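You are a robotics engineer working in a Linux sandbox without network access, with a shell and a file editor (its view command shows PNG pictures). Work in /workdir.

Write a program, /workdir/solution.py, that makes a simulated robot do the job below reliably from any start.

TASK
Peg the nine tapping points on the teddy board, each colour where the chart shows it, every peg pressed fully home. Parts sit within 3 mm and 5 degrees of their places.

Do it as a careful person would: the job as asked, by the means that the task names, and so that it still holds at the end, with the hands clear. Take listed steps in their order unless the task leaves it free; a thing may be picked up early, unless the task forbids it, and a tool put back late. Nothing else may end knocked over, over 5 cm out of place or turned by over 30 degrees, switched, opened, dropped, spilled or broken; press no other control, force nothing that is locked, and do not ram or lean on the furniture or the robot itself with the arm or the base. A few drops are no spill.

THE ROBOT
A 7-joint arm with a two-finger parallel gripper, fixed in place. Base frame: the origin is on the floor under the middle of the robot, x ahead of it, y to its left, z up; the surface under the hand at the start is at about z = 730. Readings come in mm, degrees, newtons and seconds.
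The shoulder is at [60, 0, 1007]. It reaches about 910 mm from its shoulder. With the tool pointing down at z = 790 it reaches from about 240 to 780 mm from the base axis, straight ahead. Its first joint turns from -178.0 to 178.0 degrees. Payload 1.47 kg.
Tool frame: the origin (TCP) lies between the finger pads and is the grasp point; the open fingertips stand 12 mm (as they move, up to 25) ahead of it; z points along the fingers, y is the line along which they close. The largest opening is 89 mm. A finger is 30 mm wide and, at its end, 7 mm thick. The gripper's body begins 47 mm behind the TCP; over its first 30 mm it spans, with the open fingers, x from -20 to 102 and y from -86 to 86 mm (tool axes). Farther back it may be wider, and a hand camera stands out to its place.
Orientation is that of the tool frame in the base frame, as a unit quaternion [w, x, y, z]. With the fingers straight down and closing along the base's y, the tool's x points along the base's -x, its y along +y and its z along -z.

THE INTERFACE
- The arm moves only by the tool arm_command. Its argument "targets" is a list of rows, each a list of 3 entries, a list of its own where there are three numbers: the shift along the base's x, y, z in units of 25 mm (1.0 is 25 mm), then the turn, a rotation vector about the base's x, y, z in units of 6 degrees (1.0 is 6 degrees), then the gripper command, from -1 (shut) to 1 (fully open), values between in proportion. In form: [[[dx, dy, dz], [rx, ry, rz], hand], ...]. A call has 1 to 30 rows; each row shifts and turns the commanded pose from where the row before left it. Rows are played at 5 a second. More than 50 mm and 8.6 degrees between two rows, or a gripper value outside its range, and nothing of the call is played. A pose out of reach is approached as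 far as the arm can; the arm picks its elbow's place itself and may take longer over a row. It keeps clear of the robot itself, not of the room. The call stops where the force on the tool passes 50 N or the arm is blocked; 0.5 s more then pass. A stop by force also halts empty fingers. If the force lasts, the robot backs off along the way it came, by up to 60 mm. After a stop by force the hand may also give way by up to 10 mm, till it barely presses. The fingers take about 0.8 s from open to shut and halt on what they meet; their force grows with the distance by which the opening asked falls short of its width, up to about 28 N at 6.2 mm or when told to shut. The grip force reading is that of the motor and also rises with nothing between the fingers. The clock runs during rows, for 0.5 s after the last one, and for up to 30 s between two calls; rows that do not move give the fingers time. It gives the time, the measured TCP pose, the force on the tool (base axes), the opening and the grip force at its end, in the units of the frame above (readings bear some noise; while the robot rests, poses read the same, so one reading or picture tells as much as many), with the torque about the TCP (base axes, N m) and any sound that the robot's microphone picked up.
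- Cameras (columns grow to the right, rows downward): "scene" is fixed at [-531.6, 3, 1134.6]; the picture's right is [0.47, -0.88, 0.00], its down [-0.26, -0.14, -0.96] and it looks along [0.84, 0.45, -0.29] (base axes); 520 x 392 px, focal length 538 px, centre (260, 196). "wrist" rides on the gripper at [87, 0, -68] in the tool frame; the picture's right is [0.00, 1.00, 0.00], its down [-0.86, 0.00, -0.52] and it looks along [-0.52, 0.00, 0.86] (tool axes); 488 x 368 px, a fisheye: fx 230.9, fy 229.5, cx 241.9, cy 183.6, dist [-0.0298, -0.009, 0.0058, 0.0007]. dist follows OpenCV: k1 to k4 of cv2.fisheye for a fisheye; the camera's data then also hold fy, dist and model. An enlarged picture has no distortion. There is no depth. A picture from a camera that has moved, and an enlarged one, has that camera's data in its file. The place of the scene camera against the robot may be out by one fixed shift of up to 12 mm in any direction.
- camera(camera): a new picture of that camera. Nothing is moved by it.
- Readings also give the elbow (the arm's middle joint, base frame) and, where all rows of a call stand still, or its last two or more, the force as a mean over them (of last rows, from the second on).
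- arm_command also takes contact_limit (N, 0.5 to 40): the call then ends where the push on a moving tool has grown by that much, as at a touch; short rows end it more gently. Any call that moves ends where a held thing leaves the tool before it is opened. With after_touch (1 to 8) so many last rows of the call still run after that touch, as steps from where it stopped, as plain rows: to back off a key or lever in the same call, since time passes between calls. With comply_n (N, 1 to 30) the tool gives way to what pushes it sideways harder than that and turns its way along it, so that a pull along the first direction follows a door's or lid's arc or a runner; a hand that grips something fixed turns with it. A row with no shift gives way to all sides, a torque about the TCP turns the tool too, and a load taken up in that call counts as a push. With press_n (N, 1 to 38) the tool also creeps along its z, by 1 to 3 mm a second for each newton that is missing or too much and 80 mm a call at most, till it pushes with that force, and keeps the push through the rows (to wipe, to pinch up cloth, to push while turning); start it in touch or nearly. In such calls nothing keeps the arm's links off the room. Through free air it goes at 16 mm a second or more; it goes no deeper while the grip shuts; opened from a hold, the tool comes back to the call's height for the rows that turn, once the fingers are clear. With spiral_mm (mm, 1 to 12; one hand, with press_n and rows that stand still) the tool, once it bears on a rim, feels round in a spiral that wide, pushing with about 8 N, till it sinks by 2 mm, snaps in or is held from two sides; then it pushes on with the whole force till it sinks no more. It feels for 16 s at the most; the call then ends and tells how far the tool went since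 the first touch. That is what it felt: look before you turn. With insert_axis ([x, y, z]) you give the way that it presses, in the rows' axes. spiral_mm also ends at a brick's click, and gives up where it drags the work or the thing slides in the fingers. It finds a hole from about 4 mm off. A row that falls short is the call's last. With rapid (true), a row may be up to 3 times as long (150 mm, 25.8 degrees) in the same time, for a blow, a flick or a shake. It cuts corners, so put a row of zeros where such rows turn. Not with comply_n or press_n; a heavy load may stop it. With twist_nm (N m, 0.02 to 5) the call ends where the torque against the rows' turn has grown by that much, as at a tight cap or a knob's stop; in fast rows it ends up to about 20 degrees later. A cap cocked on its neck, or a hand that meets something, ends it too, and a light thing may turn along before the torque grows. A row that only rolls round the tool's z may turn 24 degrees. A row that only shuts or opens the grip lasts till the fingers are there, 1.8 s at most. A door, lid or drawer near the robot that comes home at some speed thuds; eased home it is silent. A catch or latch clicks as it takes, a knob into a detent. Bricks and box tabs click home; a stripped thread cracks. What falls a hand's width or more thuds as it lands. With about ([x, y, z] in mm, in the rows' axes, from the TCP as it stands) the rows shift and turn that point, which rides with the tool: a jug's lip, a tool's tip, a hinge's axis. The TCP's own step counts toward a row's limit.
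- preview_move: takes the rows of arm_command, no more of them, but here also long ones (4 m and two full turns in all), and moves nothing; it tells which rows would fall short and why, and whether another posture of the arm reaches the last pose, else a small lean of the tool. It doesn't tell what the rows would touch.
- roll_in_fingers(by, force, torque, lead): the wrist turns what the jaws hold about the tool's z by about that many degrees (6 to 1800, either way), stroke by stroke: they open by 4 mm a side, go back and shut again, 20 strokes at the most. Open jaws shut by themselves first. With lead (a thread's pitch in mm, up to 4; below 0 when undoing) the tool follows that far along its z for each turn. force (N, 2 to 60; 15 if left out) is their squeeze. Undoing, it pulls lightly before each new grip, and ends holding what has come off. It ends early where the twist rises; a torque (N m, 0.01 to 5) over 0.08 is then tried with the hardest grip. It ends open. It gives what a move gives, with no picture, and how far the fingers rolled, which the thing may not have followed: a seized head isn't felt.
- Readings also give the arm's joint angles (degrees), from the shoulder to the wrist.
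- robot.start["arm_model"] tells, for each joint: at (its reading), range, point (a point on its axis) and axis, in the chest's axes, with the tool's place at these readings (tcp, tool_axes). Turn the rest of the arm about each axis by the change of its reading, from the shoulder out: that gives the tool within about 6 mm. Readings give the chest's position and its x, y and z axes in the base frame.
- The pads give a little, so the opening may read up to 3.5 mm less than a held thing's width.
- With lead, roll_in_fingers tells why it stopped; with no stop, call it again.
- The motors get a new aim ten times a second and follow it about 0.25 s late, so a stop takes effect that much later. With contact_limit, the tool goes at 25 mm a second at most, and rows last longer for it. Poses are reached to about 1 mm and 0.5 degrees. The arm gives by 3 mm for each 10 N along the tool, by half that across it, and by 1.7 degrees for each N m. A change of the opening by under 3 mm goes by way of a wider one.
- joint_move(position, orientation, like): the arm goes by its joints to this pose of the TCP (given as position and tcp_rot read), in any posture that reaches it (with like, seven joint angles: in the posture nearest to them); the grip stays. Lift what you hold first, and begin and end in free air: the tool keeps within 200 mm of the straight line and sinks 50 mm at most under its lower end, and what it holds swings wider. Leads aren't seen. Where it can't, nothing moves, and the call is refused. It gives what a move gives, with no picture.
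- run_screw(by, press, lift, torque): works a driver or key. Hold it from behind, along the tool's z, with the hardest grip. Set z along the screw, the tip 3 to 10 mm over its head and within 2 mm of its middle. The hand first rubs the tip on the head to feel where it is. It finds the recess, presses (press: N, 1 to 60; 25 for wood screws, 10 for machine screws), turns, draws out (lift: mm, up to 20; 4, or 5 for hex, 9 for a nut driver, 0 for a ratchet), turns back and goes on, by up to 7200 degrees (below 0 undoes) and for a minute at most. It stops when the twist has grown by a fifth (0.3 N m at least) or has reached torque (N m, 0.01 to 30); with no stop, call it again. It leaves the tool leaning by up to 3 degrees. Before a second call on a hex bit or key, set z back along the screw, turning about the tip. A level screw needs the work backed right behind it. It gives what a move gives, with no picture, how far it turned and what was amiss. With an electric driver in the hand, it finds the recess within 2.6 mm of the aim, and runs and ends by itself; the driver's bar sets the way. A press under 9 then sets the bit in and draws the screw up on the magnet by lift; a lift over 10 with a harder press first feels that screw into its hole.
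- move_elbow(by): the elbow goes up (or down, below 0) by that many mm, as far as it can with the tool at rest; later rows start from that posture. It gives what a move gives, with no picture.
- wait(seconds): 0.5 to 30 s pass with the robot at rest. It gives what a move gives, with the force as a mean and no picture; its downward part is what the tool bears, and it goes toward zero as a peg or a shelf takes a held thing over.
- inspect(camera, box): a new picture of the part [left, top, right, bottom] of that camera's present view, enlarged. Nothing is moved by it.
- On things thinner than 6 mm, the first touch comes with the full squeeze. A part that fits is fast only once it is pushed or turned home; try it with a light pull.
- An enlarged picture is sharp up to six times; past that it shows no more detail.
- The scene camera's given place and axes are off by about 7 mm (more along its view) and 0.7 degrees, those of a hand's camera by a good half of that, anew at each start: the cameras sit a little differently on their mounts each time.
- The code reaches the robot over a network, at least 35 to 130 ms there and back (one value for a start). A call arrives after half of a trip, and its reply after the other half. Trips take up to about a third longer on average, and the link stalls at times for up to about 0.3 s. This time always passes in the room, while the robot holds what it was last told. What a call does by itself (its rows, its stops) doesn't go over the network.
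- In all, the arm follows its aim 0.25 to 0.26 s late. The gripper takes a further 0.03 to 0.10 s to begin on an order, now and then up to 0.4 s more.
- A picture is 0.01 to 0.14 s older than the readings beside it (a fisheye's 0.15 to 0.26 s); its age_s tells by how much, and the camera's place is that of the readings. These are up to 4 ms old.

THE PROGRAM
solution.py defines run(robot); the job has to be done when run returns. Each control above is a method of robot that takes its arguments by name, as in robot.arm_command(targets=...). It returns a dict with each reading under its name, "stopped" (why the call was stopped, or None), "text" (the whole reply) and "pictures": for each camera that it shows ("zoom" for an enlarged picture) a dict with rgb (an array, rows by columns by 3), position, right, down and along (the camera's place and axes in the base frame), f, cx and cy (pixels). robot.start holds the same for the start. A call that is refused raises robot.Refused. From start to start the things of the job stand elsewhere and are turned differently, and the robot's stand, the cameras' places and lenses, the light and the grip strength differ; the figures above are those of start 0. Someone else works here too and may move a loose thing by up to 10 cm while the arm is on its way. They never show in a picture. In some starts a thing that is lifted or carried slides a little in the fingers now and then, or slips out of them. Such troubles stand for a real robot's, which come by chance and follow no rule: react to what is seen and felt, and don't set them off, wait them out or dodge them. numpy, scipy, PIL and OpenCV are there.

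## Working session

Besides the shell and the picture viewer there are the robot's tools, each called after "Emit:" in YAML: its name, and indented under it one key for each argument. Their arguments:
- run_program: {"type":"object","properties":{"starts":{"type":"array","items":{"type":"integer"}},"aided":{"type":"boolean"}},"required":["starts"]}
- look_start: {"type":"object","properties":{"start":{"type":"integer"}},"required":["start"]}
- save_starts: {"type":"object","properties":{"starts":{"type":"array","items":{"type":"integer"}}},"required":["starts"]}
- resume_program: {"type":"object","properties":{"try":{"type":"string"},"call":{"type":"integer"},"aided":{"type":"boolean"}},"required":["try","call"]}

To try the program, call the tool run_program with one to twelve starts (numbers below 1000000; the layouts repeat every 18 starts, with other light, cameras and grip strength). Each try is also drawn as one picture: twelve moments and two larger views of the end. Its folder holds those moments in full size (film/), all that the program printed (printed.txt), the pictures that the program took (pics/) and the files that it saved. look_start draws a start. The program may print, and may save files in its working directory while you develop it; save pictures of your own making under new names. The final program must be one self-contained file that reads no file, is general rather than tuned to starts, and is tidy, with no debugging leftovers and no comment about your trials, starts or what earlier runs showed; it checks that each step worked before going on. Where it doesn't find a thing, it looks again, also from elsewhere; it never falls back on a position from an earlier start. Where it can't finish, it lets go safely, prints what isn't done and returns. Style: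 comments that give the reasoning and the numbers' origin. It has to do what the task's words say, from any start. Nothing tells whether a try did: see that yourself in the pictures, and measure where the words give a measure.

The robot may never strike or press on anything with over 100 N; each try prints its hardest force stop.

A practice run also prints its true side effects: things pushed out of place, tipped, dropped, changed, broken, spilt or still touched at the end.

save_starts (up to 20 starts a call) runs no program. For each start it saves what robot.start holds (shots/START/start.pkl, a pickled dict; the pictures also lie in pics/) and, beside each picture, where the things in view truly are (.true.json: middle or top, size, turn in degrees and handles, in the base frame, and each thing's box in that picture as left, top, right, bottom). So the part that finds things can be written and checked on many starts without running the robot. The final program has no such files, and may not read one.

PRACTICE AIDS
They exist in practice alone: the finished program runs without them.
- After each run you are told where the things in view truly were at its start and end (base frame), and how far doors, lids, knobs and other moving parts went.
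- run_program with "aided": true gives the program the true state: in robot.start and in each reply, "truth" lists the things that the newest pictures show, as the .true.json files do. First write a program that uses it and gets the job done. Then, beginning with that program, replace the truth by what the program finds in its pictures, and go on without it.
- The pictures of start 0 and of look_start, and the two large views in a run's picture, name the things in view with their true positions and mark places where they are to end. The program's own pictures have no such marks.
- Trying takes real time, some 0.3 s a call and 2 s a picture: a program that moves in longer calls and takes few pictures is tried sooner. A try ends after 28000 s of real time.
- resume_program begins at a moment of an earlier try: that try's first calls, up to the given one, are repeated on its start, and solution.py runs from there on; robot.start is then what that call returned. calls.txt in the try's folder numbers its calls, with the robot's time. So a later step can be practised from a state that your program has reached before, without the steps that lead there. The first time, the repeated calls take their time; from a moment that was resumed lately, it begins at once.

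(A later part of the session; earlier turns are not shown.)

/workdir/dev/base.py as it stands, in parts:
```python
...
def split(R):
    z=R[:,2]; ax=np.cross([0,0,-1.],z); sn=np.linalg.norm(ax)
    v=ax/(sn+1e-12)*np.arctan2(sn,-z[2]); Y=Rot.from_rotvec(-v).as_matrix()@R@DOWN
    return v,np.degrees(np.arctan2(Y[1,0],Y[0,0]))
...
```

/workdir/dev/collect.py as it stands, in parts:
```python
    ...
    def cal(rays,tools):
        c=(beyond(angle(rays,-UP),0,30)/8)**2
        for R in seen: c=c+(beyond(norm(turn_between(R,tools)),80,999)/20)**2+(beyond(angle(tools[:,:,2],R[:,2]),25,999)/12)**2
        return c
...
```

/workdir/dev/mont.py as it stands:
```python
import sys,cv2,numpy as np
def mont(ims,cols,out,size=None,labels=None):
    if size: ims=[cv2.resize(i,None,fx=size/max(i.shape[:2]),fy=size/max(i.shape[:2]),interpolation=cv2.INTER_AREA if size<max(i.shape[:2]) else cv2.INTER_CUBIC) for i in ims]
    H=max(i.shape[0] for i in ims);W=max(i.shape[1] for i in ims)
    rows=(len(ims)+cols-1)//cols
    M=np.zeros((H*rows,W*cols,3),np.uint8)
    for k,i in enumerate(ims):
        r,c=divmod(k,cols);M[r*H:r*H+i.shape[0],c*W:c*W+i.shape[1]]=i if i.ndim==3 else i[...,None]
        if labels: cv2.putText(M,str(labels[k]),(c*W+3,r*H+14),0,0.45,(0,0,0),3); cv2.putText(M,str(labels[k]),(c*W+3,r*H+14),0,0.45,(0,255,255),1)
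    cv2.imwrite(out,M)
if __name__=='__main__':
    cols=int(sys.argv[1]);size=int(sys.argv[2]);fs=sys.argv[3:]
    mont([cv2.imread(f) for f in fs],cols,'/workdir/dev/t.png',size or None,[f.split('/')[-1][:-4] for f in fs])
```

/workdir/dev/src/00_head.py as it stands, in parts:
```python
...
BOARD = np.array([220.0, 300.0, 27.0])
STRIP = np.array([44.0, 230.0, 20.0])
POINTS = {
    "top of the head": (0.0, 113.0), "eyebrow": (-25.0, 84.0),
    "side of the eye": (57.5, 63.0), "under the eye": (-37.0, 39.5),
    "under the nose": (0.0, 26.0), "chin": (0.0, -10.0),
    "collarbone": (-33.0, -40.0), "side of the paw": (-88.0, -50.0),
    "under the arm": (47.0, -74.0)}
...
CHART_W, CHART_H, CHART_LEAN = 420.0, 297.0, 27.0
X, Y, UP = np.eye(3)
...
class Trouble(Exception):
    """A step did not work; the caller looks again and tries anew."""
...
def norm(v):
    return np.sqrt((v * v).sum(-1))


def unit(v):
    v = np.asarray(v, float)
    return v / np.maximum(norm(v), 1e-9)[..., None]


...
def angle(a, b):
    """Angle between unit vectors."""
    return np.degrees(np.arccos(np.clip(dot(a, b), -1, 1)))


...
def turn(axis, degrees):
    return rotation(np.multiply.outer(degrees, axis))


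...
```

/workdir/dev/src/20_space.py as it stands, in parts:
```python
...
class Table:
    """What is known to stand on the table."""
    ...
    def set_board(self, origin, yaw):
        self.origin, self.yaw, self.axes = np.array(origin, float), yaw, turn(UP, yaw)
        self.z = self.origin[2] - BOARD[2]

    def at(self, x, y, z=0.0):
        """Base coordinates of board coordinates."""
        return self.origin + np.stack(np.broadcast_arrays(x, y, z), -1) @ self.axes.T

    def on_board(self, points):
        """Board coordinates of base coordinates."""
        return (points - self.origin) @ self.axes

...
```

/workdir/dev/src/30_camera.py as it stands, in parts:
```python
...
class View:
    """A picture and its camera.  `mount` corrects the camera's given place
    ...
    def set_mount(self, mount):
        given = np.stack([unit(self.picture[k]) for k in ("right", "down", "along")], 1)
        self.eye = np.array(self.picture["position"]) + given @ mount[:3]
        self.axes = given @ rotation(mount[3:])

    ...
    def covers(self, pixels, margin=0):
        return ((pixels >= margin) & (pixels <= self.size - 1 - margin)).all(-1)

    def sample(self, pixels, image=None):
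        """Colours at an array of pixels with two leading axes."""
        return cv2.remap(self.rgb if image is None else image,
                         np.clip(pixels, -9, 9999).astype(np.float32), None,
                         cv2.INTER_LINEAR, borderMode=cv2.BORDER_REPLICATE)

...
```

View /workdir/dev/t.png

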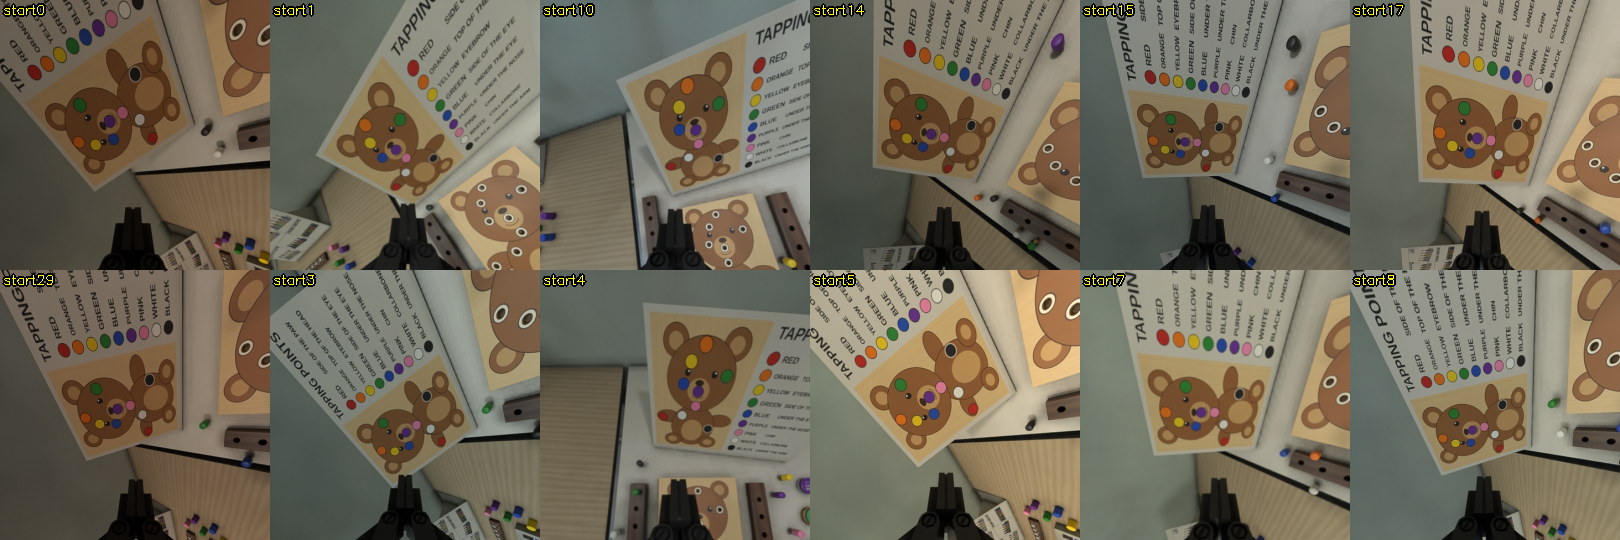

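```bash
cd /workdir/dev/src; cat > 40_board.py <<'E'
# ------------------------------------------------------- the board, the chart
# The printed bear as ellipses (x, y, half width, half height) in board axes.
BEAR_FUR = ((0, 52, 77, 75), (0, -72, 62, 67), (-61, 116, 26, 26), (61, 116, 26, 26),
            (-72, -46, 33, 19), (72, -46, 33, 19), (-54, -123, 27, 22), (54, -123, 27, 22))
BEAR_LIGHT = ((0, -86, 31, 36), (0, 28, 26, 27), (-61, 116, 14, 14), (61, 116, 14, 14),
              (-56, -123, 14, 11), (56, -123, 14, 11))
RING_R = 9.5                        # the white ring round each hole
HOLE_R = 5.7


def tones(rgb):
    """Brightness and warmth as logarithms, so that the light only adds to them."""
    logs = np.log(rgb + 12)
    return np.stack([logs.mean(-1), 2 * (logs[..., 0] - logs[..., 2])], -1).astype(np.float32)


def bear(x, y):
    """The tones of the bear's picture at these board coordinates."""
    def within(ellipses):
        return np.any([np.hypot((x - a) / w, (y - b) / h) < 1 for a, b, w, h in ellipses], 0)

    rgb = np.full(x.shape + (3,), 160, np.float32)
    rgb[(np.abs(x) < BOARD[0] / 2) & (np.abs(y) < BOARD[1] / 2)] = (195, 160, 110)
    rgb[within(BEAR_FUR)] = (140, 90, 58)
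    rgb[within(BEAR_LIGHT)] = (180, 140, 90)
    return tones(rgb)


def plane(origin, u, v, us, vs):
    """A grid of points on a plane: columns along u, rows along v."""
    return origin + np.multiply.outer(us, u)[None] + np.multiply.outer(vs, v)[:, None]


def flat_tones(view, points):
    """The picture laid onto a grid of points; what it doesn't show is blank."""
    pixels = view.pixels(points)
    flat, seen = tones(view.sample(pixels)), view.covers(pixels)
    flat[~seen] = flat[seen].mean(0) if seen.any() else 0
    return flat


def best_match(image, template):
    """The highest correlation of a template, and the (column, row) of its middle."""
    _, score, _, corner = cv2.minMaxLoc(cv2.matchTemplate(image, template, cv2.TM_CCOEFF_NORMED))
    return score, np.array(corner) + (np.array(template.shape[1::-1]) - 1) / 2


def match_board(view, around, reach, step, yaws):
    """(score, origin, yaw) of the best match for the board within reach of a point."""
    ticks = np.arange(-reach - 170, reach + 171, step)
    template = bear(*np.meshgrid(np.arange(-120, 121, step), np.arange(-160, 161, step)))
    found = []
    for yaw in yaws:
        axes = turn(UP, yaw)
        score, cell = best_match(flat_tones(view, plane(around, *axes.T[:2], ticks, ticks)), template)
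        found.append((score, around + axes[:, :2] @ (ticks[0] + step * cell), yaw))
    return max(found, key=lambda f: f[0])


def spot_board(view, around, reach):
    _, origin, yaw = match_board(view, around, reach, 8, range(0, 360, 9))
    return match_board(view, origin, 24, 2, yaw + np.arange(-8, 9, 2))


def find_ring(view, guess, reach):
    """The point of the board's plane, near a guess, where a view shows an open
    hole in its white ring; None if it shows none."""
    step = 0.25
    ticks = np.arange(-reach - 12, reach + 12.01, step)
    pixels = view.pixels(plane(guess, X, Y, ticks, ticks))
    if not view.covers(pixels[len(ticks) // 2, len(ticks) // 2], 12):
        return None
    # White stands out from brown and tan best in blue.
    flat = np.log(view.sample(pixels)[..., 2] + 12)
    radius = np.hypot(*np.meshgrid(*[np.arange(-12, 12.01, step)] * 2))
    ring = cv2.GaussianBlur(((radius > HOLE_R) & (radius < RING_R)).astype(np.float32), (0, 0), 2)
    score, cell = best_match(flat, ring)
    if score < 0.6:
        return None
    # The ring's outer edge is the more exact one: the hole's wall blurs the inner.
    middle = guess + np.append(ticks[0] + step * cell, 0)
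    ways, radii = turn(UP, np.arange(0, 360, 10))[:, :, 0], np.arange(RING_R - 1.5, RING_R + 1.5, 0.1)
    blue = view.sample(view.pixels(middle + ways[:, None] * radii[:, None]))[..., 2]
    fall = np.maximum(-np.diff(blue, axis=1), 0) ** 3 + 1e-9
    edge = fall @ (radii[1:] + radii[:-1]) / 2 / fall.sum(1)
    fit = least_squares(lambda c: ways[:, :2] @ c[:2] + c[2] - edge, [0, 0, RING_R],
                        loss="cauchy", f_scale=0.15)
    return middle + np.append(fit.x[:2], 0)


def calibrate(views, table, mount):
    """Fits the board's pose and the hand camera's mount to the rings in views
    from different sides.  Gives the mount; the board is set in the table."""
    spots = np.array(list(POINTS.values()))
    seen = []
    for view in views:
        _, origin, yaw = match_board(view, table.origin, 30, 2, table.yaw + np.arange(-4, 5, 2))
        for spot in spots:
            ring = find_ring(view, Table(origin, yaw).at(*spot), 6)
            if ring is not None:
                seen.append((view, spot, view.pixels(ring)))
    if len(seen) < 4 * len(views):
        raise Trouble("the board's rings were not seen")

    def misfit(x):
        table.set_board(x[:3], x[3])
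        for view in views:
            view.set_mount(x[4:])
        # In mm at the board; the mount is held weakly to the task's 4 mm and 0.4 degrees.
        off = [(view.pixels(table.at(*spot)) - pixel) / view.focal * norm(table.origin - view.eye)
               for view, spot, pixel in seen]
        return np.concatenate(off + [0.15 * x[4:] / [4, 4, 4, 0.4, 0.4, 0.4]])

    fit = least_squares(misfit, [*table.origin, table.yaw, *mount], loss="soft_l1", f_scale=0.3)
    if np.median(np.abs(misfit(fit.x))) > 0.5:
        raise Trouble("the board's rings do not fit its pattern")
    return fit.x[4:]


E
cd /workdir; cat > dev/off.py <<'E'
import sys,pickle,time,glob,json,re; sys.path.insert(0,'/workdir/dev')
for f in sorted(glob.glob('/workdir/dev/src/*.py')): exec(compile(open(f).read(),f,'exec'))
from mont import mont
np.set_printoptions(precision=2,suppress=True,linewidth=200)
def logs(pat='runs/00[89]*'):
    for d in sorted(glob.glob('/workdir/'+pat),key=lambda d:int(d.split('start')[1])):
        D=pickle.load(open(d+'/log.pkl','rb')); yield int(d.split('start')[1]),D,{e['name']:e for e in D['log']}
def bgr(rgb): return np.clip(rgb,0,255).astype(np.uint8)[:,:,::-1].copy()
E
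cat > dev/t2.py <<'E'
exec(open('dev/off.py').read())
t=time.time()
for s in range(36):
    st=pickle.load(open(f'shots/{s}/start.pkl','rb'))
    T={t['name']:t for c in ('scene','wrist') for t in json.load(open(f'shots/{s}/pics/000_{c}.true.json'))['things']}
    b=T['teddy board'];o=''
    for c in ('scene','wrist'):
        sc,og,yaw=spot_board(View(st['pictures'][c]),np.array([200,0,757.]),800)
        o+=' %.2f d%4.0f y%4.0f |'%(sc,norm(og[:2]-b['centre'][:2]),(yaw-b['yaw']+180)%360-180)
    print('%2d'%s,o,end='\n' if s%3==2 else '  ')
print(time.time()-t)
E
python3 dev/t2.py; cat > dev/t3.py <<'E'
exec(open('dev/off.py').read())
res={k:[] for k in POINTS}; cal={}
for s,D,L in logs():
    b=L['board0']['truth']['teddy board']
    table=Table(np.array([*b['centre'][:2],757])+[5,-4,0],b['yaw']+2)
    views=[View(L['board%d'%i]['pic']) for i in range(3)]
    m=calibrate(views,table,np.zeros(6)); cal[s]=(m,table.origin,table.yaw)
    r=[]
    for v in views:
        for k,sp in POINTS.items():
            g=find_ring(v,table.at(*sp),4)
            if g is not None: d=table.on_board(g)[:2]-sp; res[k].append(d); r.append(d)
    print(s,table.origin-[*b['centre'][:2],757],'%.2f'%(table.yaw-b['yaw']),m,len(r),np.std(r))
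for k in res: print(k,np.mean(res[k],0)+POINTS[k],np.std(res[k],0))
pickle.dump(cal,open('dev/cal.pkl','wb'))
E
python3 dev/t3.py
```

```text
 0  0.43 d 370 y 142 | 0.37 d  64 y 115 |   1  0.57 d  14 y   0 | 0.36 d  15 y  -4 |   2  0.56 d  14 y   0 | 0.59 d   6 y   0 |
 3  0.60 d  16 y   2 | 0.59 d   7 y   0 |   4  0.64 d  24 y   0 | 0.75 d   6 y   0 |   5  0.42 d 498 y-135 | 0.80 d   4 y   0 |
 6  0.56 d   6 y   0 | 0.80 d  10 y   0 |   7  0.40 d 356 y 148 | 0.77 d   6 y   0 |   8  0.59 d  10 y   2 | 0.38 d 393 y 146 |
 9  0.46 d 403 y  40 | 0.80 d   2 y   0 |  10  0.44 d 488 y-135 | 0.46 d 380 y 133 |  11  0.53 d  29 y   0 | 0.40 d   9 y   2 |
12  0.51 d  16 y   0 | 0.63 d  12 y   0 |  13  0.44 d 635 y-143 | 0.54 d  18 y   0 |  14  0.50 d  41 y   2 | 0.38 d  48 y -68 |
15  0.56 d   3 y   2 | 0.43 d  21 y  -2 |  16  0.48 d 394 y-149 | 0.47 d  26 y-180 |  17  0.56 d   2 y   0 | 0.80 d   2 y   0 |
18  0.68 d  28 y   0 | 0.83 d   0 y   0 |  19  0.67 d  20 y   0 | 0.63 d   4 y   0 |  20  0.61 d   6 y   0 | 0.80 d   3 y   0 |
21  0.48 d  15 y   0 | 0.71 d  10 y   0 |  22  0.50 d  18 y   0 | 0.50 d   4 y   0 |  23  0.41 d   8 y-180 | 0.79 d   6 y   0 |
24  0.38 d 467 y   0 | 0.80 d   4 y   0 |  25  0.45 d 348 y 144 | 0.75 d   2 y   0 |  26  0.38 d 739 y -90 | 0.46 d  51 y -67 |
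27  0.44 d  14 y  -2 | 0.77 d   4 y   0 |  28  0.62 d  11 y   0 | 0.70 d   6 y   0 |  29  0.50 d  21 y   0 | 0.81 d   2 y   0 |
30  0.69 d   4 y   0 | 0.78 d   8 y   0 |  31  0.44 d 640 y-143 | 0.45 d  11 y  -4 |  32  0.48 d 380 y-153 | 0.63 d   4 y   0 |
33  0.45 d  19 y  -2 | 0.34 d  33 y 171 |  34  0.45 d 631 y  52 | 0.54 d  17 y   2 |  35  0.46 d 367 y-144 | 0.62 d   4 y   2 |
42.085254192352295
0 [ 0.07 -2.56  2.21] -0.02 [ 0.07  4.86  5.06  0.01  0.23 -0.01] 26 0.25531515907342756
1 [ 1.27  1.29 -4.72] -0.32 [1.02 2.19 0.71 0.14 0.04 0.11] 27 0.23494486512885449
3 [ 0.52 -0.61  4.42] -0.20 [ -0.2    5.23 -15.3    0.05  -0.26   0.17] 27 0.2588971867661294
4 [-0.45  0.68 -0.94] 0.63 [-2.4   0.25  4.53  0.16  0.   -0.25] 26 0.2518162074265136
5 [ 1.2  -1.69  4.19] -0.31 [-1.42  7.06 -5.52 -0.17  0.06  0.11] 27 0.24989757384414832
7 [-1.58 -1.26  0.79] -0.35 [-2.32  2.29  2.31 -0.08 -0.03  0.42] 27 0.23686193107380946
8 [-0.97 -0.91 -0.49] -0.36 [ 0.5   1.86 -3.5  -0.29  0.14  0.54] 27 0.25647202100882976
10 [-0.84 -0.9  -1.84] 0.10 [-0.05 -0.86 -0.83  0.08 -0.04 -0.02] 27 0.25065296545435584
11 [ 0.31 -1.84 -0.  ] -0.01 [-0.33 -1.18 -5.35  0.33 -0.09  0.13] 27 0.303399782178293
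13 [-1.11 -2.15  4.15] -0.23 [-3.13  4.37 -4.54 -0.04  0.08  0.08] 27 0.25645536881763153
14 [ 0.14 -2.08  1.25] -0.08 [ 0.51  2.74 -6.6  -0.16 -0.28 -0.13] 27 0.24867614532891508
15 [ 0.03 -1.27  0.14] -0.02 [ 2.59  2.69 -8.46 -0.41  0.25  0.12] 27 0.25936086043853346
16 [ 0.01 -1.43  1.06] 0.01 [0.62 1.41 3.14 0.22 0.17 0.2 ] 27 0.24484511928992184
17 [-0.98 -0.4  -0.84] -0.57 [ 2.9  -2.19 -2.    0.01 -0.55  0.78] 27 0.24210422858301953
29 [ 0.37  0.34 -0.06] 0.46 [ 0.8  -1.64 -5.83 -0.08 -0.1  -0.25] 26 0.25546854524553403
top of the head [  0.09 113.17] [0.07 0.09]
eyebrow [-25.09  84.  ] [0.05 0.07]
side of the eye [57.41 62.86] [0.07 0.08]
under the eye [-37.21  39.74] [0.05 0.09]
under the nose [ 0.02 25.65] [0.04 0.09]
chin [ -0.   -10.59] [0.06 0.11]
collarbone [-33.25 -39.77] [0.08 0.11]
side of the paw [-87.63 -49.83] [0.14 0.13]
under the arm [ 47.27 -74.01] [0.11 0.16]
```

```bash
cd /workdir; cat > dev/t4.py <<'E'
exec(open('dev/off.py').read())
cal=pickle.load(open('dev/cal.pkl','rb'))
spots=np.array(list(POINTS.values())); data=[]
for s,D,L in logs():
    m,og,yaw=cal[s]; table=Table(og,yaw); b=L['board0']['truth']['teddy board']; obs=[]
    for n,e in L.items():
        if 'whole' in n or 'chart' in n: continue
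        v=View(e['pic'],m); o=[]
        for k,sp in enumerate(spots):
            g=find_ring(v,table.at(*sp),7)
            if g is not None and angle(unit(v.eye-g),UP)<50: o.append((k,*v.pixels(g)))
        if o: obs.append((v,np.array(o),n))
    data.append((s,b,obs,m))
def res(obs,table,m,sp,fs=1):
    r=[]
    for v,o,n in obs:
        v.set_mount(m); P=table.at(*sp[o[:,0].astype(int)].T)
        r.append((((v.pixels(P)-v.centre)*fs+v.centre-o[:,1:])/v.focal*norm(P-v.eye)[:,None]).ravel())
    return r
ms={s:m for s,b,obs,m in data}
def allres(x):
    sp=x[:18].reshape(9,2)
    return np.concatenate([np.concatenate(res(obs,Table([*b['centre'][:2],x[18]],b['yaw']),x[19+6*i:25+6*i],sp)) for i,(s,b,obs,m) in enumerate(data) if s not in (7,15)])
f=least_squares(allres,np.r_[spots.ravel(),757,np.concatenate([d[3] for d in data])],loss='soft_l1',f_scale=0.3,max_nfev=15)
sp=f.x[:18].reshape(9,2); print(sp.tolist(),f.x[18],np.median(np.abs(f.fun)))
for i,(s,b,obs,m) in enumerate(data):
    o=''
    for sub,fs in ((obs,0),(obs[:3],0),(obs,1)):
        g=least_squares(lambda x:np.concatenate(res(sub,Table(x[:3],x[3]),x[4:10],sp,1+fs*x[10]/100)+[0.15*x[4:]/[4,4,4,.4,.4,.4,1]]),[*b['centre'][:2],757,b['yaw'],*m,0],loss='soft_l1',f_scale=0.3)
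        o+=f" {(g.x[:4]-[*b['centre'][:2],757,b['yaw']]).round(1)} {np.std(g.fun):.2f}"+(f" fs{g.x[10]:.2f}" if fs else '')
        if sub is obs and not fs: mm=g.x[4:10]
    print(s,sum(len(o[1]) for o in obs),o,mm)
E
python3 dev/t4.py
```

```text
[[-0.3114718226513365, 111.91406663825303], [-25.287355713866866, 82.90259416805829], [56.74181376723663, 61.93161047517238], [-37.27119351256041, 38.88378639719345], [-0.269683824068511, 24.887788372889545], [-0.2771983546937349, -11.108476386519722], [-33.219356936508525, -40.16910459650476], [-87.19346333556649, -50.14618124524347], [46.73845823941519, -74.11790380993716]] 756.6380967896572 0.31946946096076545
0 53  [-0.1 -1.1 -0.2 -0. ] 0.22 [ 0.1 -1.2  0.4 -0. ] 0.09 [-0.1 -1.1 -0.1 -0. ] 0.21 fs-0.38 [ 1.77  1.97  8.62 -0.06  0.01 -0.16]
1 48  [ 0.5  0.6 -0.6  0. ] 0.24 [ 2.   1.  -4.7 -0.3] 0.07 [ 0.5  0.6 -0.6  0. ] 0.24 fs0.36 [-1.55  4.5  -0.63  0.26  0.37 -0.21]
3 66  [ 0.3  1.3 -0.1  0. ] 0.33 [0.7 0.6 2.9 0.1] 0.10 [ 0.3  1.4 -0.1  0. ] 0.33 fs-0.16 [  0.23   1.19 -10.05  -0.07   0.02   0.02]
4 57  [-0.   0.5  0.1 -0. ] 0.24 [0.1 0.4 0.1 0.4] 0.06 [-0.   0.5  0.1 -0. ] 0.24 fs-0.02 [-3.02 -0.13  5.75  0.11 -0.13  0.32]
5 58  [ 1.1  0.6  0.  -0. ] 0.13 [ 1.2 -0.2  2.  -0.3] 0.05 [ 1.1  0.7  0.  -0. ] 0.11 fs-0.49 [-1.08  3.23 -0.88 -0.19  0.27 -0.15]
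7 51  [-0.5 -0.6 -0.4  0. ] 0.17 [-0.7 -0.9  0.5 -0.1] 0.04 [-0.5 -0.6 -0.4  0. ] 0.16 fs0.25 [-2.51  1.    5.07 -0.08  0.2   0.07]
8 59  [-0.8  0.  -0.3 -0. ] 0.19 [-1.   0.6 -2.6 -0.3] 0.08 [-0.8  0.  -0.3 -0. ] 0.19 fs-0.01 [ 0.8   1.31 -1.91 -0.28  0.21  0.12]
10 63  [-0.3 -0.8  0.   0. ] 0.22 [-0.1 -1.1 -1.2  0.2] 0.05 [-0.3 -0.8  0.   0. ] 0.22 fs-0.11 [ 0.01  0.45 -0.5   0.2  -0.03  0.02]
11 62  [ 0.4 -1.1  0.2 -0.1] 0.47 [ 0.7 -0.9 -0.6 -0. ] 0.19 [ 0.4 -1.1  0.3 -0.1] 0.46 fs-0.18 [ 0.08 -1.49 -3.51  0.39 -0.15  0.05]
13 60  [-0.2 -0.2  0.2 -0.1] 0.26 [-0.7 -1.2  3.3 -0.2] 0.07 [-0.2 -0.2  0.2 -0.1] 0.26 fs0.14 [-1.74  1.25  0.44 -0.09  0.12 -0.2 ]
14 60  [ 0.6 -0.9 -0.1 -0.1] 0.14 [ 0.6 -1.1  0.2 -0. ] 0.05 [ 0.6 -0.9 -0.1 -0.1] 0.14 fs0.01 [ 1.93  1.58 -3.55 -0.13 -0.43 -0.28]
15 60  [ 0.4 -0.5  0.  -0.3] 0.18 [ 0.4 -0.8  0.4  0. ] 0.08 [ 0.4 -0.5  0.  -0.3] 0.18 fs0.15 [ 4.08  1.8  -6.52 -0.43 -0.04  0.15]
16 57  [ 0.5 -0.2 -0.1 -0. ] 0.16 [ 0.4 -0.5  0.5  0.1] 0.07 [ 0.5 -0.2 -0.2 -0. ] 0.16 fs0.23 [1.6  1.11 6.5  0.44 0.1  0.14]
17 59  [-0.5 -0.1 -0.1 -0. ] 0.15 [-0.6  0.1 -0.4 -0.5] 0.07 [-0.5 -0.1 -0.2 -0. ] 0.14 fs0.22 [ 2.8  -2.28 -0.72  0.01 -0.33  0.21]
29 60  [ 0.5  1.1  0.2 -0. ] 0.20 [0.6 1.1 0.2 0.2] 0.07 [ 0.5  1.1  0.3 -0. ] 0.19 fs-0.42 [ 0.59 -1.32 -3.91  0.09 -0.2   0.17]
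```

```bash
cd /workdir; python3 - <<'E'
s=open('dev/src/00_head.py').read()
a=s.index('POINTS = {'); b=s.index('HEAD_R,')
s=s[:a]+'''POINTS = {
    "top of the head": (0, 112), "eyebrow": (-25, 83), "side of the eye": (57, 62),
    "under the eye": (-37, 39), "under the nose": (0, 25), "chin": (0, -11),
    "collarbone": (-33, -40), "side of the paw": (-87, -50), "under the arm": (47, -74)}
'''+s[b:]
open('dev/src/00_head.py','w').write(s)
E
cat > dev/t2.py <<'E'
exec(open('dev/off.py').read())
S=[]
for s in range(0,36):
    st=pickle.load(open(f'shots/{s}/start.pkl','rb'))
    T={t['name']:t for c in ('scene','wrist') for t in json.load(open(f'shots/{s}/pics/000_{c}.true.json'))['things']}
    S.append((st,T['teddy board']))
for w in ((0.6,5,2),(1,8,1),(0.3,5,0.5)):
    def tones(rgb):
        logs = np.log(rgb + 12)
        return (np.stack([logs.mean(-1), logs[..., 0] - logs[..., 1],logs[..., 1] - logs[..., 2]], -1)*w).astype(np.float32)
    for c in ('scene','wrist'):
        ok=[];bad=[]
        for st,b in S:
            sc,og,yaw=spot_board(View(st['pictures'][c]),np.array([300,150,757.]),650)
            (ok if norm(og[:2]-b['centre'][:2])<60 and abs((yaw-b['yaw']+180)%360-180)<8 else bad).append(sc)
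        print(w,c,len(ok),np.percentile(ok,[0,25,50,75]),np.sort(bad))
E
python3 dev/t2.py; cat > dev/t3.py <<'E'
exec(open('dev/off.py').read())
cal={}
for s,D,L in logs():
    b=L['board0']['truth']['teddy board']
    table=Table(np.array([*b['centre'][:2],757])+[5,-4,0],b['yaw']+2)
    views=[View(L['board%d'%i]['pic']) for i in range(3)]
    m=calibrate(views,table,np.zeros(6))
    spots=np.array(list(POINTS.values())); seen=[]
    for n,e in L.items():
        if 'whole' in n or 'chart' in n: continue
        v=View(e['pic'],m)
        for sp in spots:
            g=find_ring(v,table.at(*sp),7)
            if g is not None and angle(unit(v.eye-g),UP)<50: seen.append((v,sp,v.pixels(g)))
    def misfit(x):
        table.set_board(x[:3],x[3])
        for v in {id(v):v for v,_,_ in seen}.values(): v.set_mount(x[4:])
        return np.concatenate([(v.pixels(table.at(*sp))-px)/v.focal*norm(table.origin-v.eye) for v,sp,px in seen]+[0.15*x[4:]/[4,4,4,.4,.4,.4]])
    f=least_squares(misfit,[*table.origin,table.yaw,*m],loss='soft_l1',f_scale=0.3)
    cal[s]=(f.x[4:],f.x[:3],f.x[3])
pickle.dump(cal,open('dev/cal.pkl','wb'))
ims=[]
for s,D,L in logs():
    ch={17:(395,777,8),3:(244,780,5),0:(346,825,None)}.get(s)
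    if s in (17,3):
        v=View(L['chart']['pic'],cal[s][0]); A=turn(UP,ch[2]); foot=np.array([ch[0],ch[1],730])-A[:,1]*96.5; B=A@turn(X,-CHART_LEAN)
        im=bgr(v.sample(v.pixels(plane(foot,B[:,0],B[:,2],np.arange(-230,100,.5),np.arange(320,-20,-.5))))*1.4)
        im[::100,::3]=(255,0,0); im[::3,::100]=(255,0,0); ims.append(im)
mont(ims,2,'dev/t.png')
E
python3 dev/t3.py; grep -ho '"name": "points chart[^}]*' shots/*/pics/*.true.json | cut -c1-120 | sort | uniq
```

```text
(0.6, 5, 2) scene 35 [0.48 0.59 0.64 0.7 ] [0.42]
(0.6, 5, 2) wrist 32 [0.52 0.66 0.79 0.83] [0.44 0.47 0.51 0.53]
(1, 8, 1) scene 35 [0.52 0.62 0.67 0.72] [0.41]
(1, 8, 1) wrist 32 [0.52 0.68 0.79 0.84] [0.46 0.46 0.51 0.52]
(0.3, 5, 0.5) scene 35 [0.55 0.65 0.69 0.74] [0.45]
(0.3, 5, 0.5) wrist 32 [0.6  0.74 0.82 0.85] [0.5  0.5  0.56 0.56]
"name": "points chart", "centre": [244.0, 780.0, 863.0], "size": [420.0, 193.0, 265.0], "yaw": 5.0, "tilt": 0, "foot_top
"name": "points chart", "centre": [346.0, 825.0, 863.0], "size": [420.0, 193.0, 265.0], "yaw": 0.0, "tilt": 0, "foot_top
"name": "points chart", "centre": [363.0, 798.0, 863.0], "size": [420.0, 193.0, 265.0], "yaw": 7.0, "tilt": 0, "foot_top
```

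View /workdir/dev/t.png

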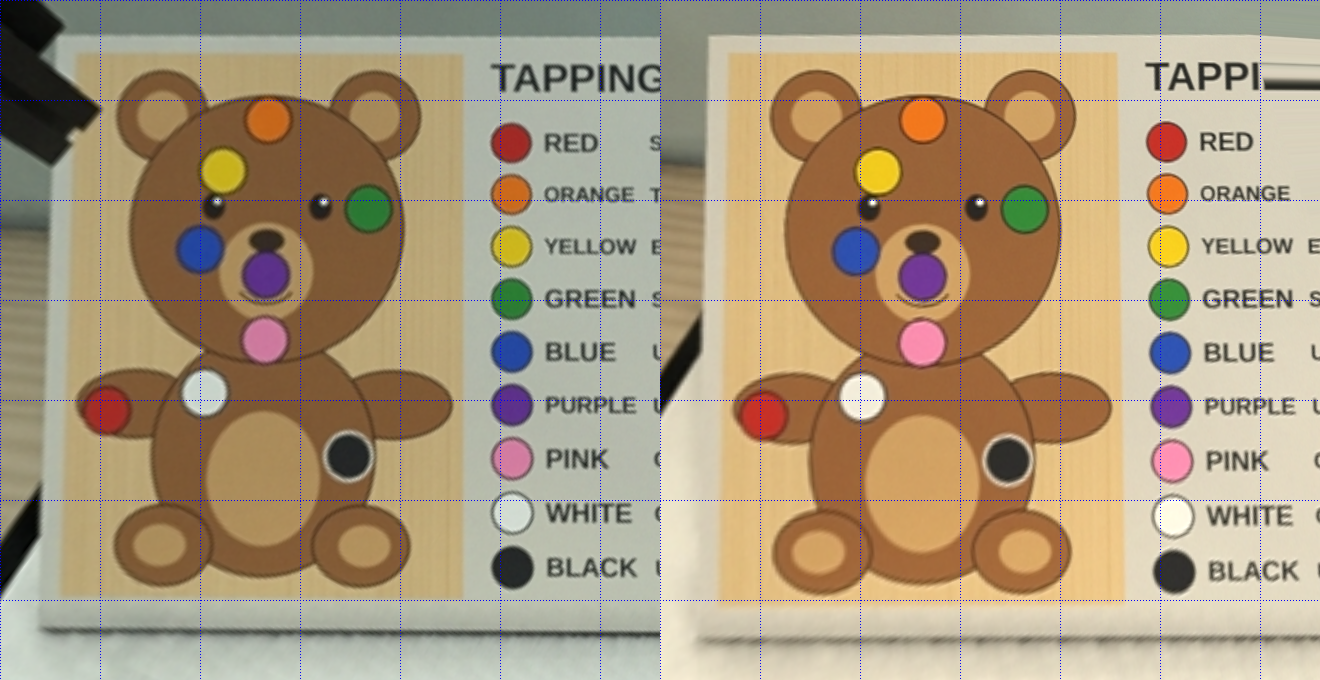

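```bash
cd /workdir; ls; ls dev dev/src runs; wc -l dev/src/*; cat dev/src/00_head.py dev/src/10_arm.py
```

```text
dev
pics
runs
shots
solution.py
start0
dev:
base.py
cal.pkl
collect.py
ex1.py
ex2.py
ex3.py
ex4.py
grid.py
kin.py
list.py
mont.py
off.py
sheet.py
sheet_scene0.png
sheet_scene1.png
sheet_wrist0.png
sheet_wrist1.png
showlog.py
src
t.png
t1.py
t2.py
t3.py
t4.py

dev/src:
00_head.py
10_arm.py
20_space.py
30_camera.py
40_board.py

runs:
002_start17
004_start17
005_start1
006_start9
007_start21
008_start11
008_start13
008_start16
009_start0
009_start1
009_start10
009_start14
009_start15
009_start17
009_start29
009_start3
009_start4
009_start5
009_start7
009_start8
  104 dev/src/00_head.py
  148 dev/src/10_arm.py
  190 dev/src/20_space.py
   68 dev/src/30_camera.py
  119 dev/src/40_board.py
  629 total
"""Peg the nine tapping points of the teddy board as the chart shows them.

The hand camera is calibrated on the board's white rings, the chart is read,
and each peg is found, measured, gripped by its head and pressed in till it
snaps.  Grips and paths are picked by a search against a model of the hand
and of what stands on the table.  Units: mm, degrees, newtons; base frame.
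"""
from collections import namedtuple

import cv2
import numpy as np
from scipy.optimize import least_squares, linear_sum_assignment, minimize
from scipy.spatial.transform import Rotation

# ----------------------------------------------------------------- the things
# Sizes as measured in rectified pictures.  Board axes: origin in the middle of
# its top, y toward the bear's head, z up.
TABLE_Z = 730.0                     # from the task; refined by the calibration
BOARD = np.array([220.0, 300.0, 27.0])
STRIP = np.array([44.0, 230.0, 20.0])
POINTS = {
    "top of the head": (0, 112), "eyebrow": (-25, 83), "side of the eye": (57, 62),
    "under the eye": (-37, 39), "under the nose": (0, 25), "chin": (0, -11),
    "collarbone": (-33, -40), "side of the paw": (-87, -50), "under the arm": (47, -74)}
HEAD_R, HEAD_L, STEM_R, STEM_L = 9.0, 22.0, 5.25, 14.0
TIP = HEAD_L / 2 + STEM_L           # from the middle of the head to the stem's end
CHART_W, CHART_H, CHART_LEAN = 420.0, 297.0, 27.0

X, Y, UP = np.eye(3)
FINGERS_DOWN = np.diag([-1.0, 1.0, -1.0])

# A peg is the middle of its head and the unit axis from there to its stem.
Peg = namedtuple("Peg", "head axis")
Box = namedtuple("Box", "middle axes half")


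class Trouble(Exception):
    """A step did not work; the caller looks again and tries anew."""


# ------------------------------------------------------------------- geometry
def norm(v):
    return np.sqrt((v * v).sum(-1))


def unit(v):
    v = np.asarray(v, float)
    return v / np.maximum(norm(v), 1e-9)[..., None]


def dot(a, b):
    return (a * b).sum(-1)


def angle(a, b):
    """Angle between unit vectors."""
    return np.degrees(np.arccos(np.clip(dot(a, b), -1, 1)))


def rotation(vector):
    """Rotation matrices from rotation vectors in degrees."""
    return Rotation.from_rotvec(np.array(vector, float), degrees=True).as_matrix()


def turn(axis, degrees):
    return rotation(np.multiply.outer(degrees, axis))


def turn_between(start, end):
    """Rotation vector, in base axes, from one orientation to another."""
    return Rotation.from_matrix(end @ np.swapaxes(start, -1, -2)).as_rotvec(degrees=True)


def apply(matrices, vectors):
    return (matrices @ np.asarray(vectors, float)[..., None])[..., 0]


def across(axis):
    """Two unit vectors square to an axis and to each other, the first level."""
    first = unit(np.cross(UP, axis) + 1e-7 * np.cross(X, axis))
    return first, np.cross(axis, first)


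def grid(*ranges):
    """All combinations of the given values, one array for each range."""
    return [a.ravel() for a in np.meshgrid(*[np.asarray(r, float) for r in ranges], indexing="ij")]


def orientation(lean, spin):
    """Tool orientation: fingers down, spun about the vertical, then leant."""
    return rotation(lean) @ turn(UP, spin) @ FINGERS_DOWN


def lean_and_spin(tool):
    lean = unit(np.cross(-UP, tool[:, 2])) * angle(-UP, tool[:, 2])
    level = rotation(-lean) @ tool @ FINGERS_DOWN
    return lean, np.degrees(np.arctan2(level[1, 0], level[0, 0]))


def beyond(value, low, high):
    """How far a value lies outside a range."""
    return np.maximum(0, np.maximum(low - value, value - high))


# -------------------------------------------------------------------- the arm
FULL_GAP = 89.0
ROW_MM, ROW_DEG = 45.0, 8.2         # a little under the limits of a row


class Arm:
    """Moves the robot, and tells in closed form which poses it can take."""

    def __init__(self, robot):
        self.robot, self.reading = robot, robot.start
        self.grip = 2 * self.gap / FULL_GAP - 1
        self.snapped = False
        model = robot.start["arm_model"]
        point, axis = np.array(model["point"]), unit(model["axis"])
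        self.shoulder = (np.array(robot.start["chest position"])
                         + point[1] @ np.array(robot.start["chest axes"]))
        upper, fore = point[3] - point[1], point[4] - point[3]
        hand = np.array(model["tcp"]) - point[4]
        self.upper, self.fore = norm(upper), norm(fore)
        # Both long links stand at an angle to their roll axes.
        self.upper_kink, self.fore_kink = angle(unit(upper), axis[2]), angle(unit(fore), axis[4])
        self.hand_along, self.hand_aside = hand @ axis[6], norm(np.cross(hand, axis[6]))

    @property
    def place(self):
        return np.array(self.reading["position"], float)

    @property
    def tool(self):
        w, x, y, z = self.reading["tcp_rot"]
        return Rotation.from_quat([x, y, z, w]).as_matrix()

    @property
    def gap(self):
        return self.reading["finger_gap"]

    @property
    def force(self):
        return np.array(self.reading.get("mean force", self.reading["contact_force"]), float)

    def joints(self, places, tools):
        """Joint angles with the elbow straight up (third joint at zero).

        The wrist lies beside the tool's axis, on the side that the forearm
        comes from, so wrist and forearm are found in turns.  A pose out of
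        reach comes out with the elbow fully stretched.
        """
        z = tools[:, :, 2]
        behind = places - self.hand_along * z - self.shoulder
        forearm = unit(behind * [1, 1, 0])
        for _ in range(8):
            aside = unit(forearm - dot(forearm, z)[:, None] * z)
            wrist = behind - self.hand_aside * aside
            span, out = norm(wrist), unit(wrist * [1, 1, 0])
            bend = np.arccos(np.clip((span ** 2 - self.upper ** 2 - self.fore ** 2)
                                     / (2 * self.upper * self.fore), -1, 1))
            rise = np.arctan2(self.fore * np.sin(bend), self.upper + self.fore * np.cos(bend))
            q2 = angle(unit(wrist), UP) - np.degrees(rise) - self.upper_kink
            q4 = np.degrees(bend) + self.upper_kink + self.fore_kink
            pitch = np.radians(q2 + q4)[:, None]
            forearm = out * np.sin(pitch) + UP * np.cos(pitch)

        def about(axis, a, b):
            return np.degrees(np.arctan2(dot(np.cross(a, b), axis), dot(a, b)))

        return np.stack([about(UP, X, out), q2, 0 * q2, q4,
                         about(forearm, np.cross(UP, out), np.cross(forearm, z)),
                         angle(forearm, z), about(z, aside, tools[:, :, 0])], 1)

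    def strain(self, places, tools):
        """Cost of the postures: 0 at ease, infinite near a joint's end, a
        stretched elbow (23 degrees) or a straight wrist."""
        q1, q2, _, q4, q5, q6, q7 = self.joints(places, tools).T
        cost = ((beyond(q4, 62, 155) / 14) ** 2 + (beyond(q6, 35, 130) / 16) ** 2
                + (beyond(q5, -50, 50) / 45) ** 2 + (beyond(q7, -100, 100) / 45) ** 2)
        unfit = (beyond(q1, -165, 165) + beyond(q2, -100, 105) + beyond(q4, 38, 174)
                 + beyond(q5, -115, 115) + beyond(q6, 14, 160) + beyond(q7, -158, 158))
        return np.where(unfit > 0, np.inf, cost)

    def sweep(self, start, end):
        """Poses a row apart from one pose to another.  The spin goes the way
        round that never points the camera at the shoulder, for there the last
        joint has its end."""
        leans, spins = [], []
        for place, tool in (start, end):
            lean, spin = lean_and_spin(tool)
            away = place - self.shoulder
            heading = np.degrees(np.arctan2(away[1], away[0]))
            leans.append(lean)
            spins.append(heading - (heading - spin) % 360)
        turning = abs(spins[1] - spins[0]) + norm(leans[1] - leans[0])
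        rows = int(max(norm(end[0] - start[0]) / ROW_MM, turning / ROW_DEG)) + 1
        part = np.arange(1, rows + 1) / rows
        return (start[0] + np.outer(part, end[0] - start[0]),
                orientation(leans[0] + np.outer(part, leans[1] - leans[0]),
                            spins[0] + part * (spins[1] - spins[0])))

    def play(self, shifts, turns, rest=1, **options):
        """Plays rows, then some of rest; tells whether all of them ran."""
        rows = [[[float(v) for v in s / 25], [float(v) for v in t / 6], self.grip]
                for s, t in zip(shifts, turns)] + [[[0, 0, 0], [0, 0, 0], self.grip]] * rest
        for first in range(0, len(rows), 30):
            self.reading = self.robot.arm_command(targets=rows[first:first + 30], **options)
            self.snapped |= "snap" in self.reading["text"]
            if self.reading["stopped"]:
                return False
        return True

    def follow(self, places, tools, **options):
        return self.play(np.diff(np.vstack([self.place, places]), axis=0),
                         turn_between(np.concatenate([[self.tool], tools[:-1]]), tools), **options)

    def shift(self, by, turning=np.zeros(3), step=20.0, **options):
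        rows = int(max(norm(by) / step, norm(turning) / ROW_DEG)) + 1
        return self.play([by / rows] * rows, [turning / rows] * rows, **options)

    def move(self, place, tool, **options):
        return self.shift(place - self.place, turn_between(self.tool, tool), **options)

    def settle(self, place, tool):
        """Friction leaves a pose up to 1 mm off; small steps take most of it out."""
        for _ in range(3):
            if norm(place - self.place) < 0.5 and norm(turn_between(self.tool, tool)) < 0.6:
                break
            self.shift(0.8 * (place - self.place), 0.8 * turn_between(self.tool, tool))

    def aim_fingers(self, gap):
        """Sets the opening for the rows that follow."""
        self.grip = float(np.clip(2 * gap / FULL_GAP - 1, -1, 1))

    def set_fingers(self, gap):
        self.aim_fingers(gap)
        self.play([], [], rest=3)

    def raise_elbow(self):
        """In free air: goes back to the posture that the plans assume, where
        the robot has drifted from it or began in another."""
        wanted = self.joints(self.place[None], self.tool[None])[0]
        if np.abs(wanted - self.reading["joint angles"]).max() < 40:
            return
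        x, y, z, w = (float(v) for v in Rotation.from_matrix(self.tool).as_quat())
        try:
            self.reading = self.robot.joint_move(
                position=self.place.tolist(), orientation=[w, x, y, z], like=wanted.tolist())
        except self.robot.Refused:
            pass                    # the present posture still works, if less well
```

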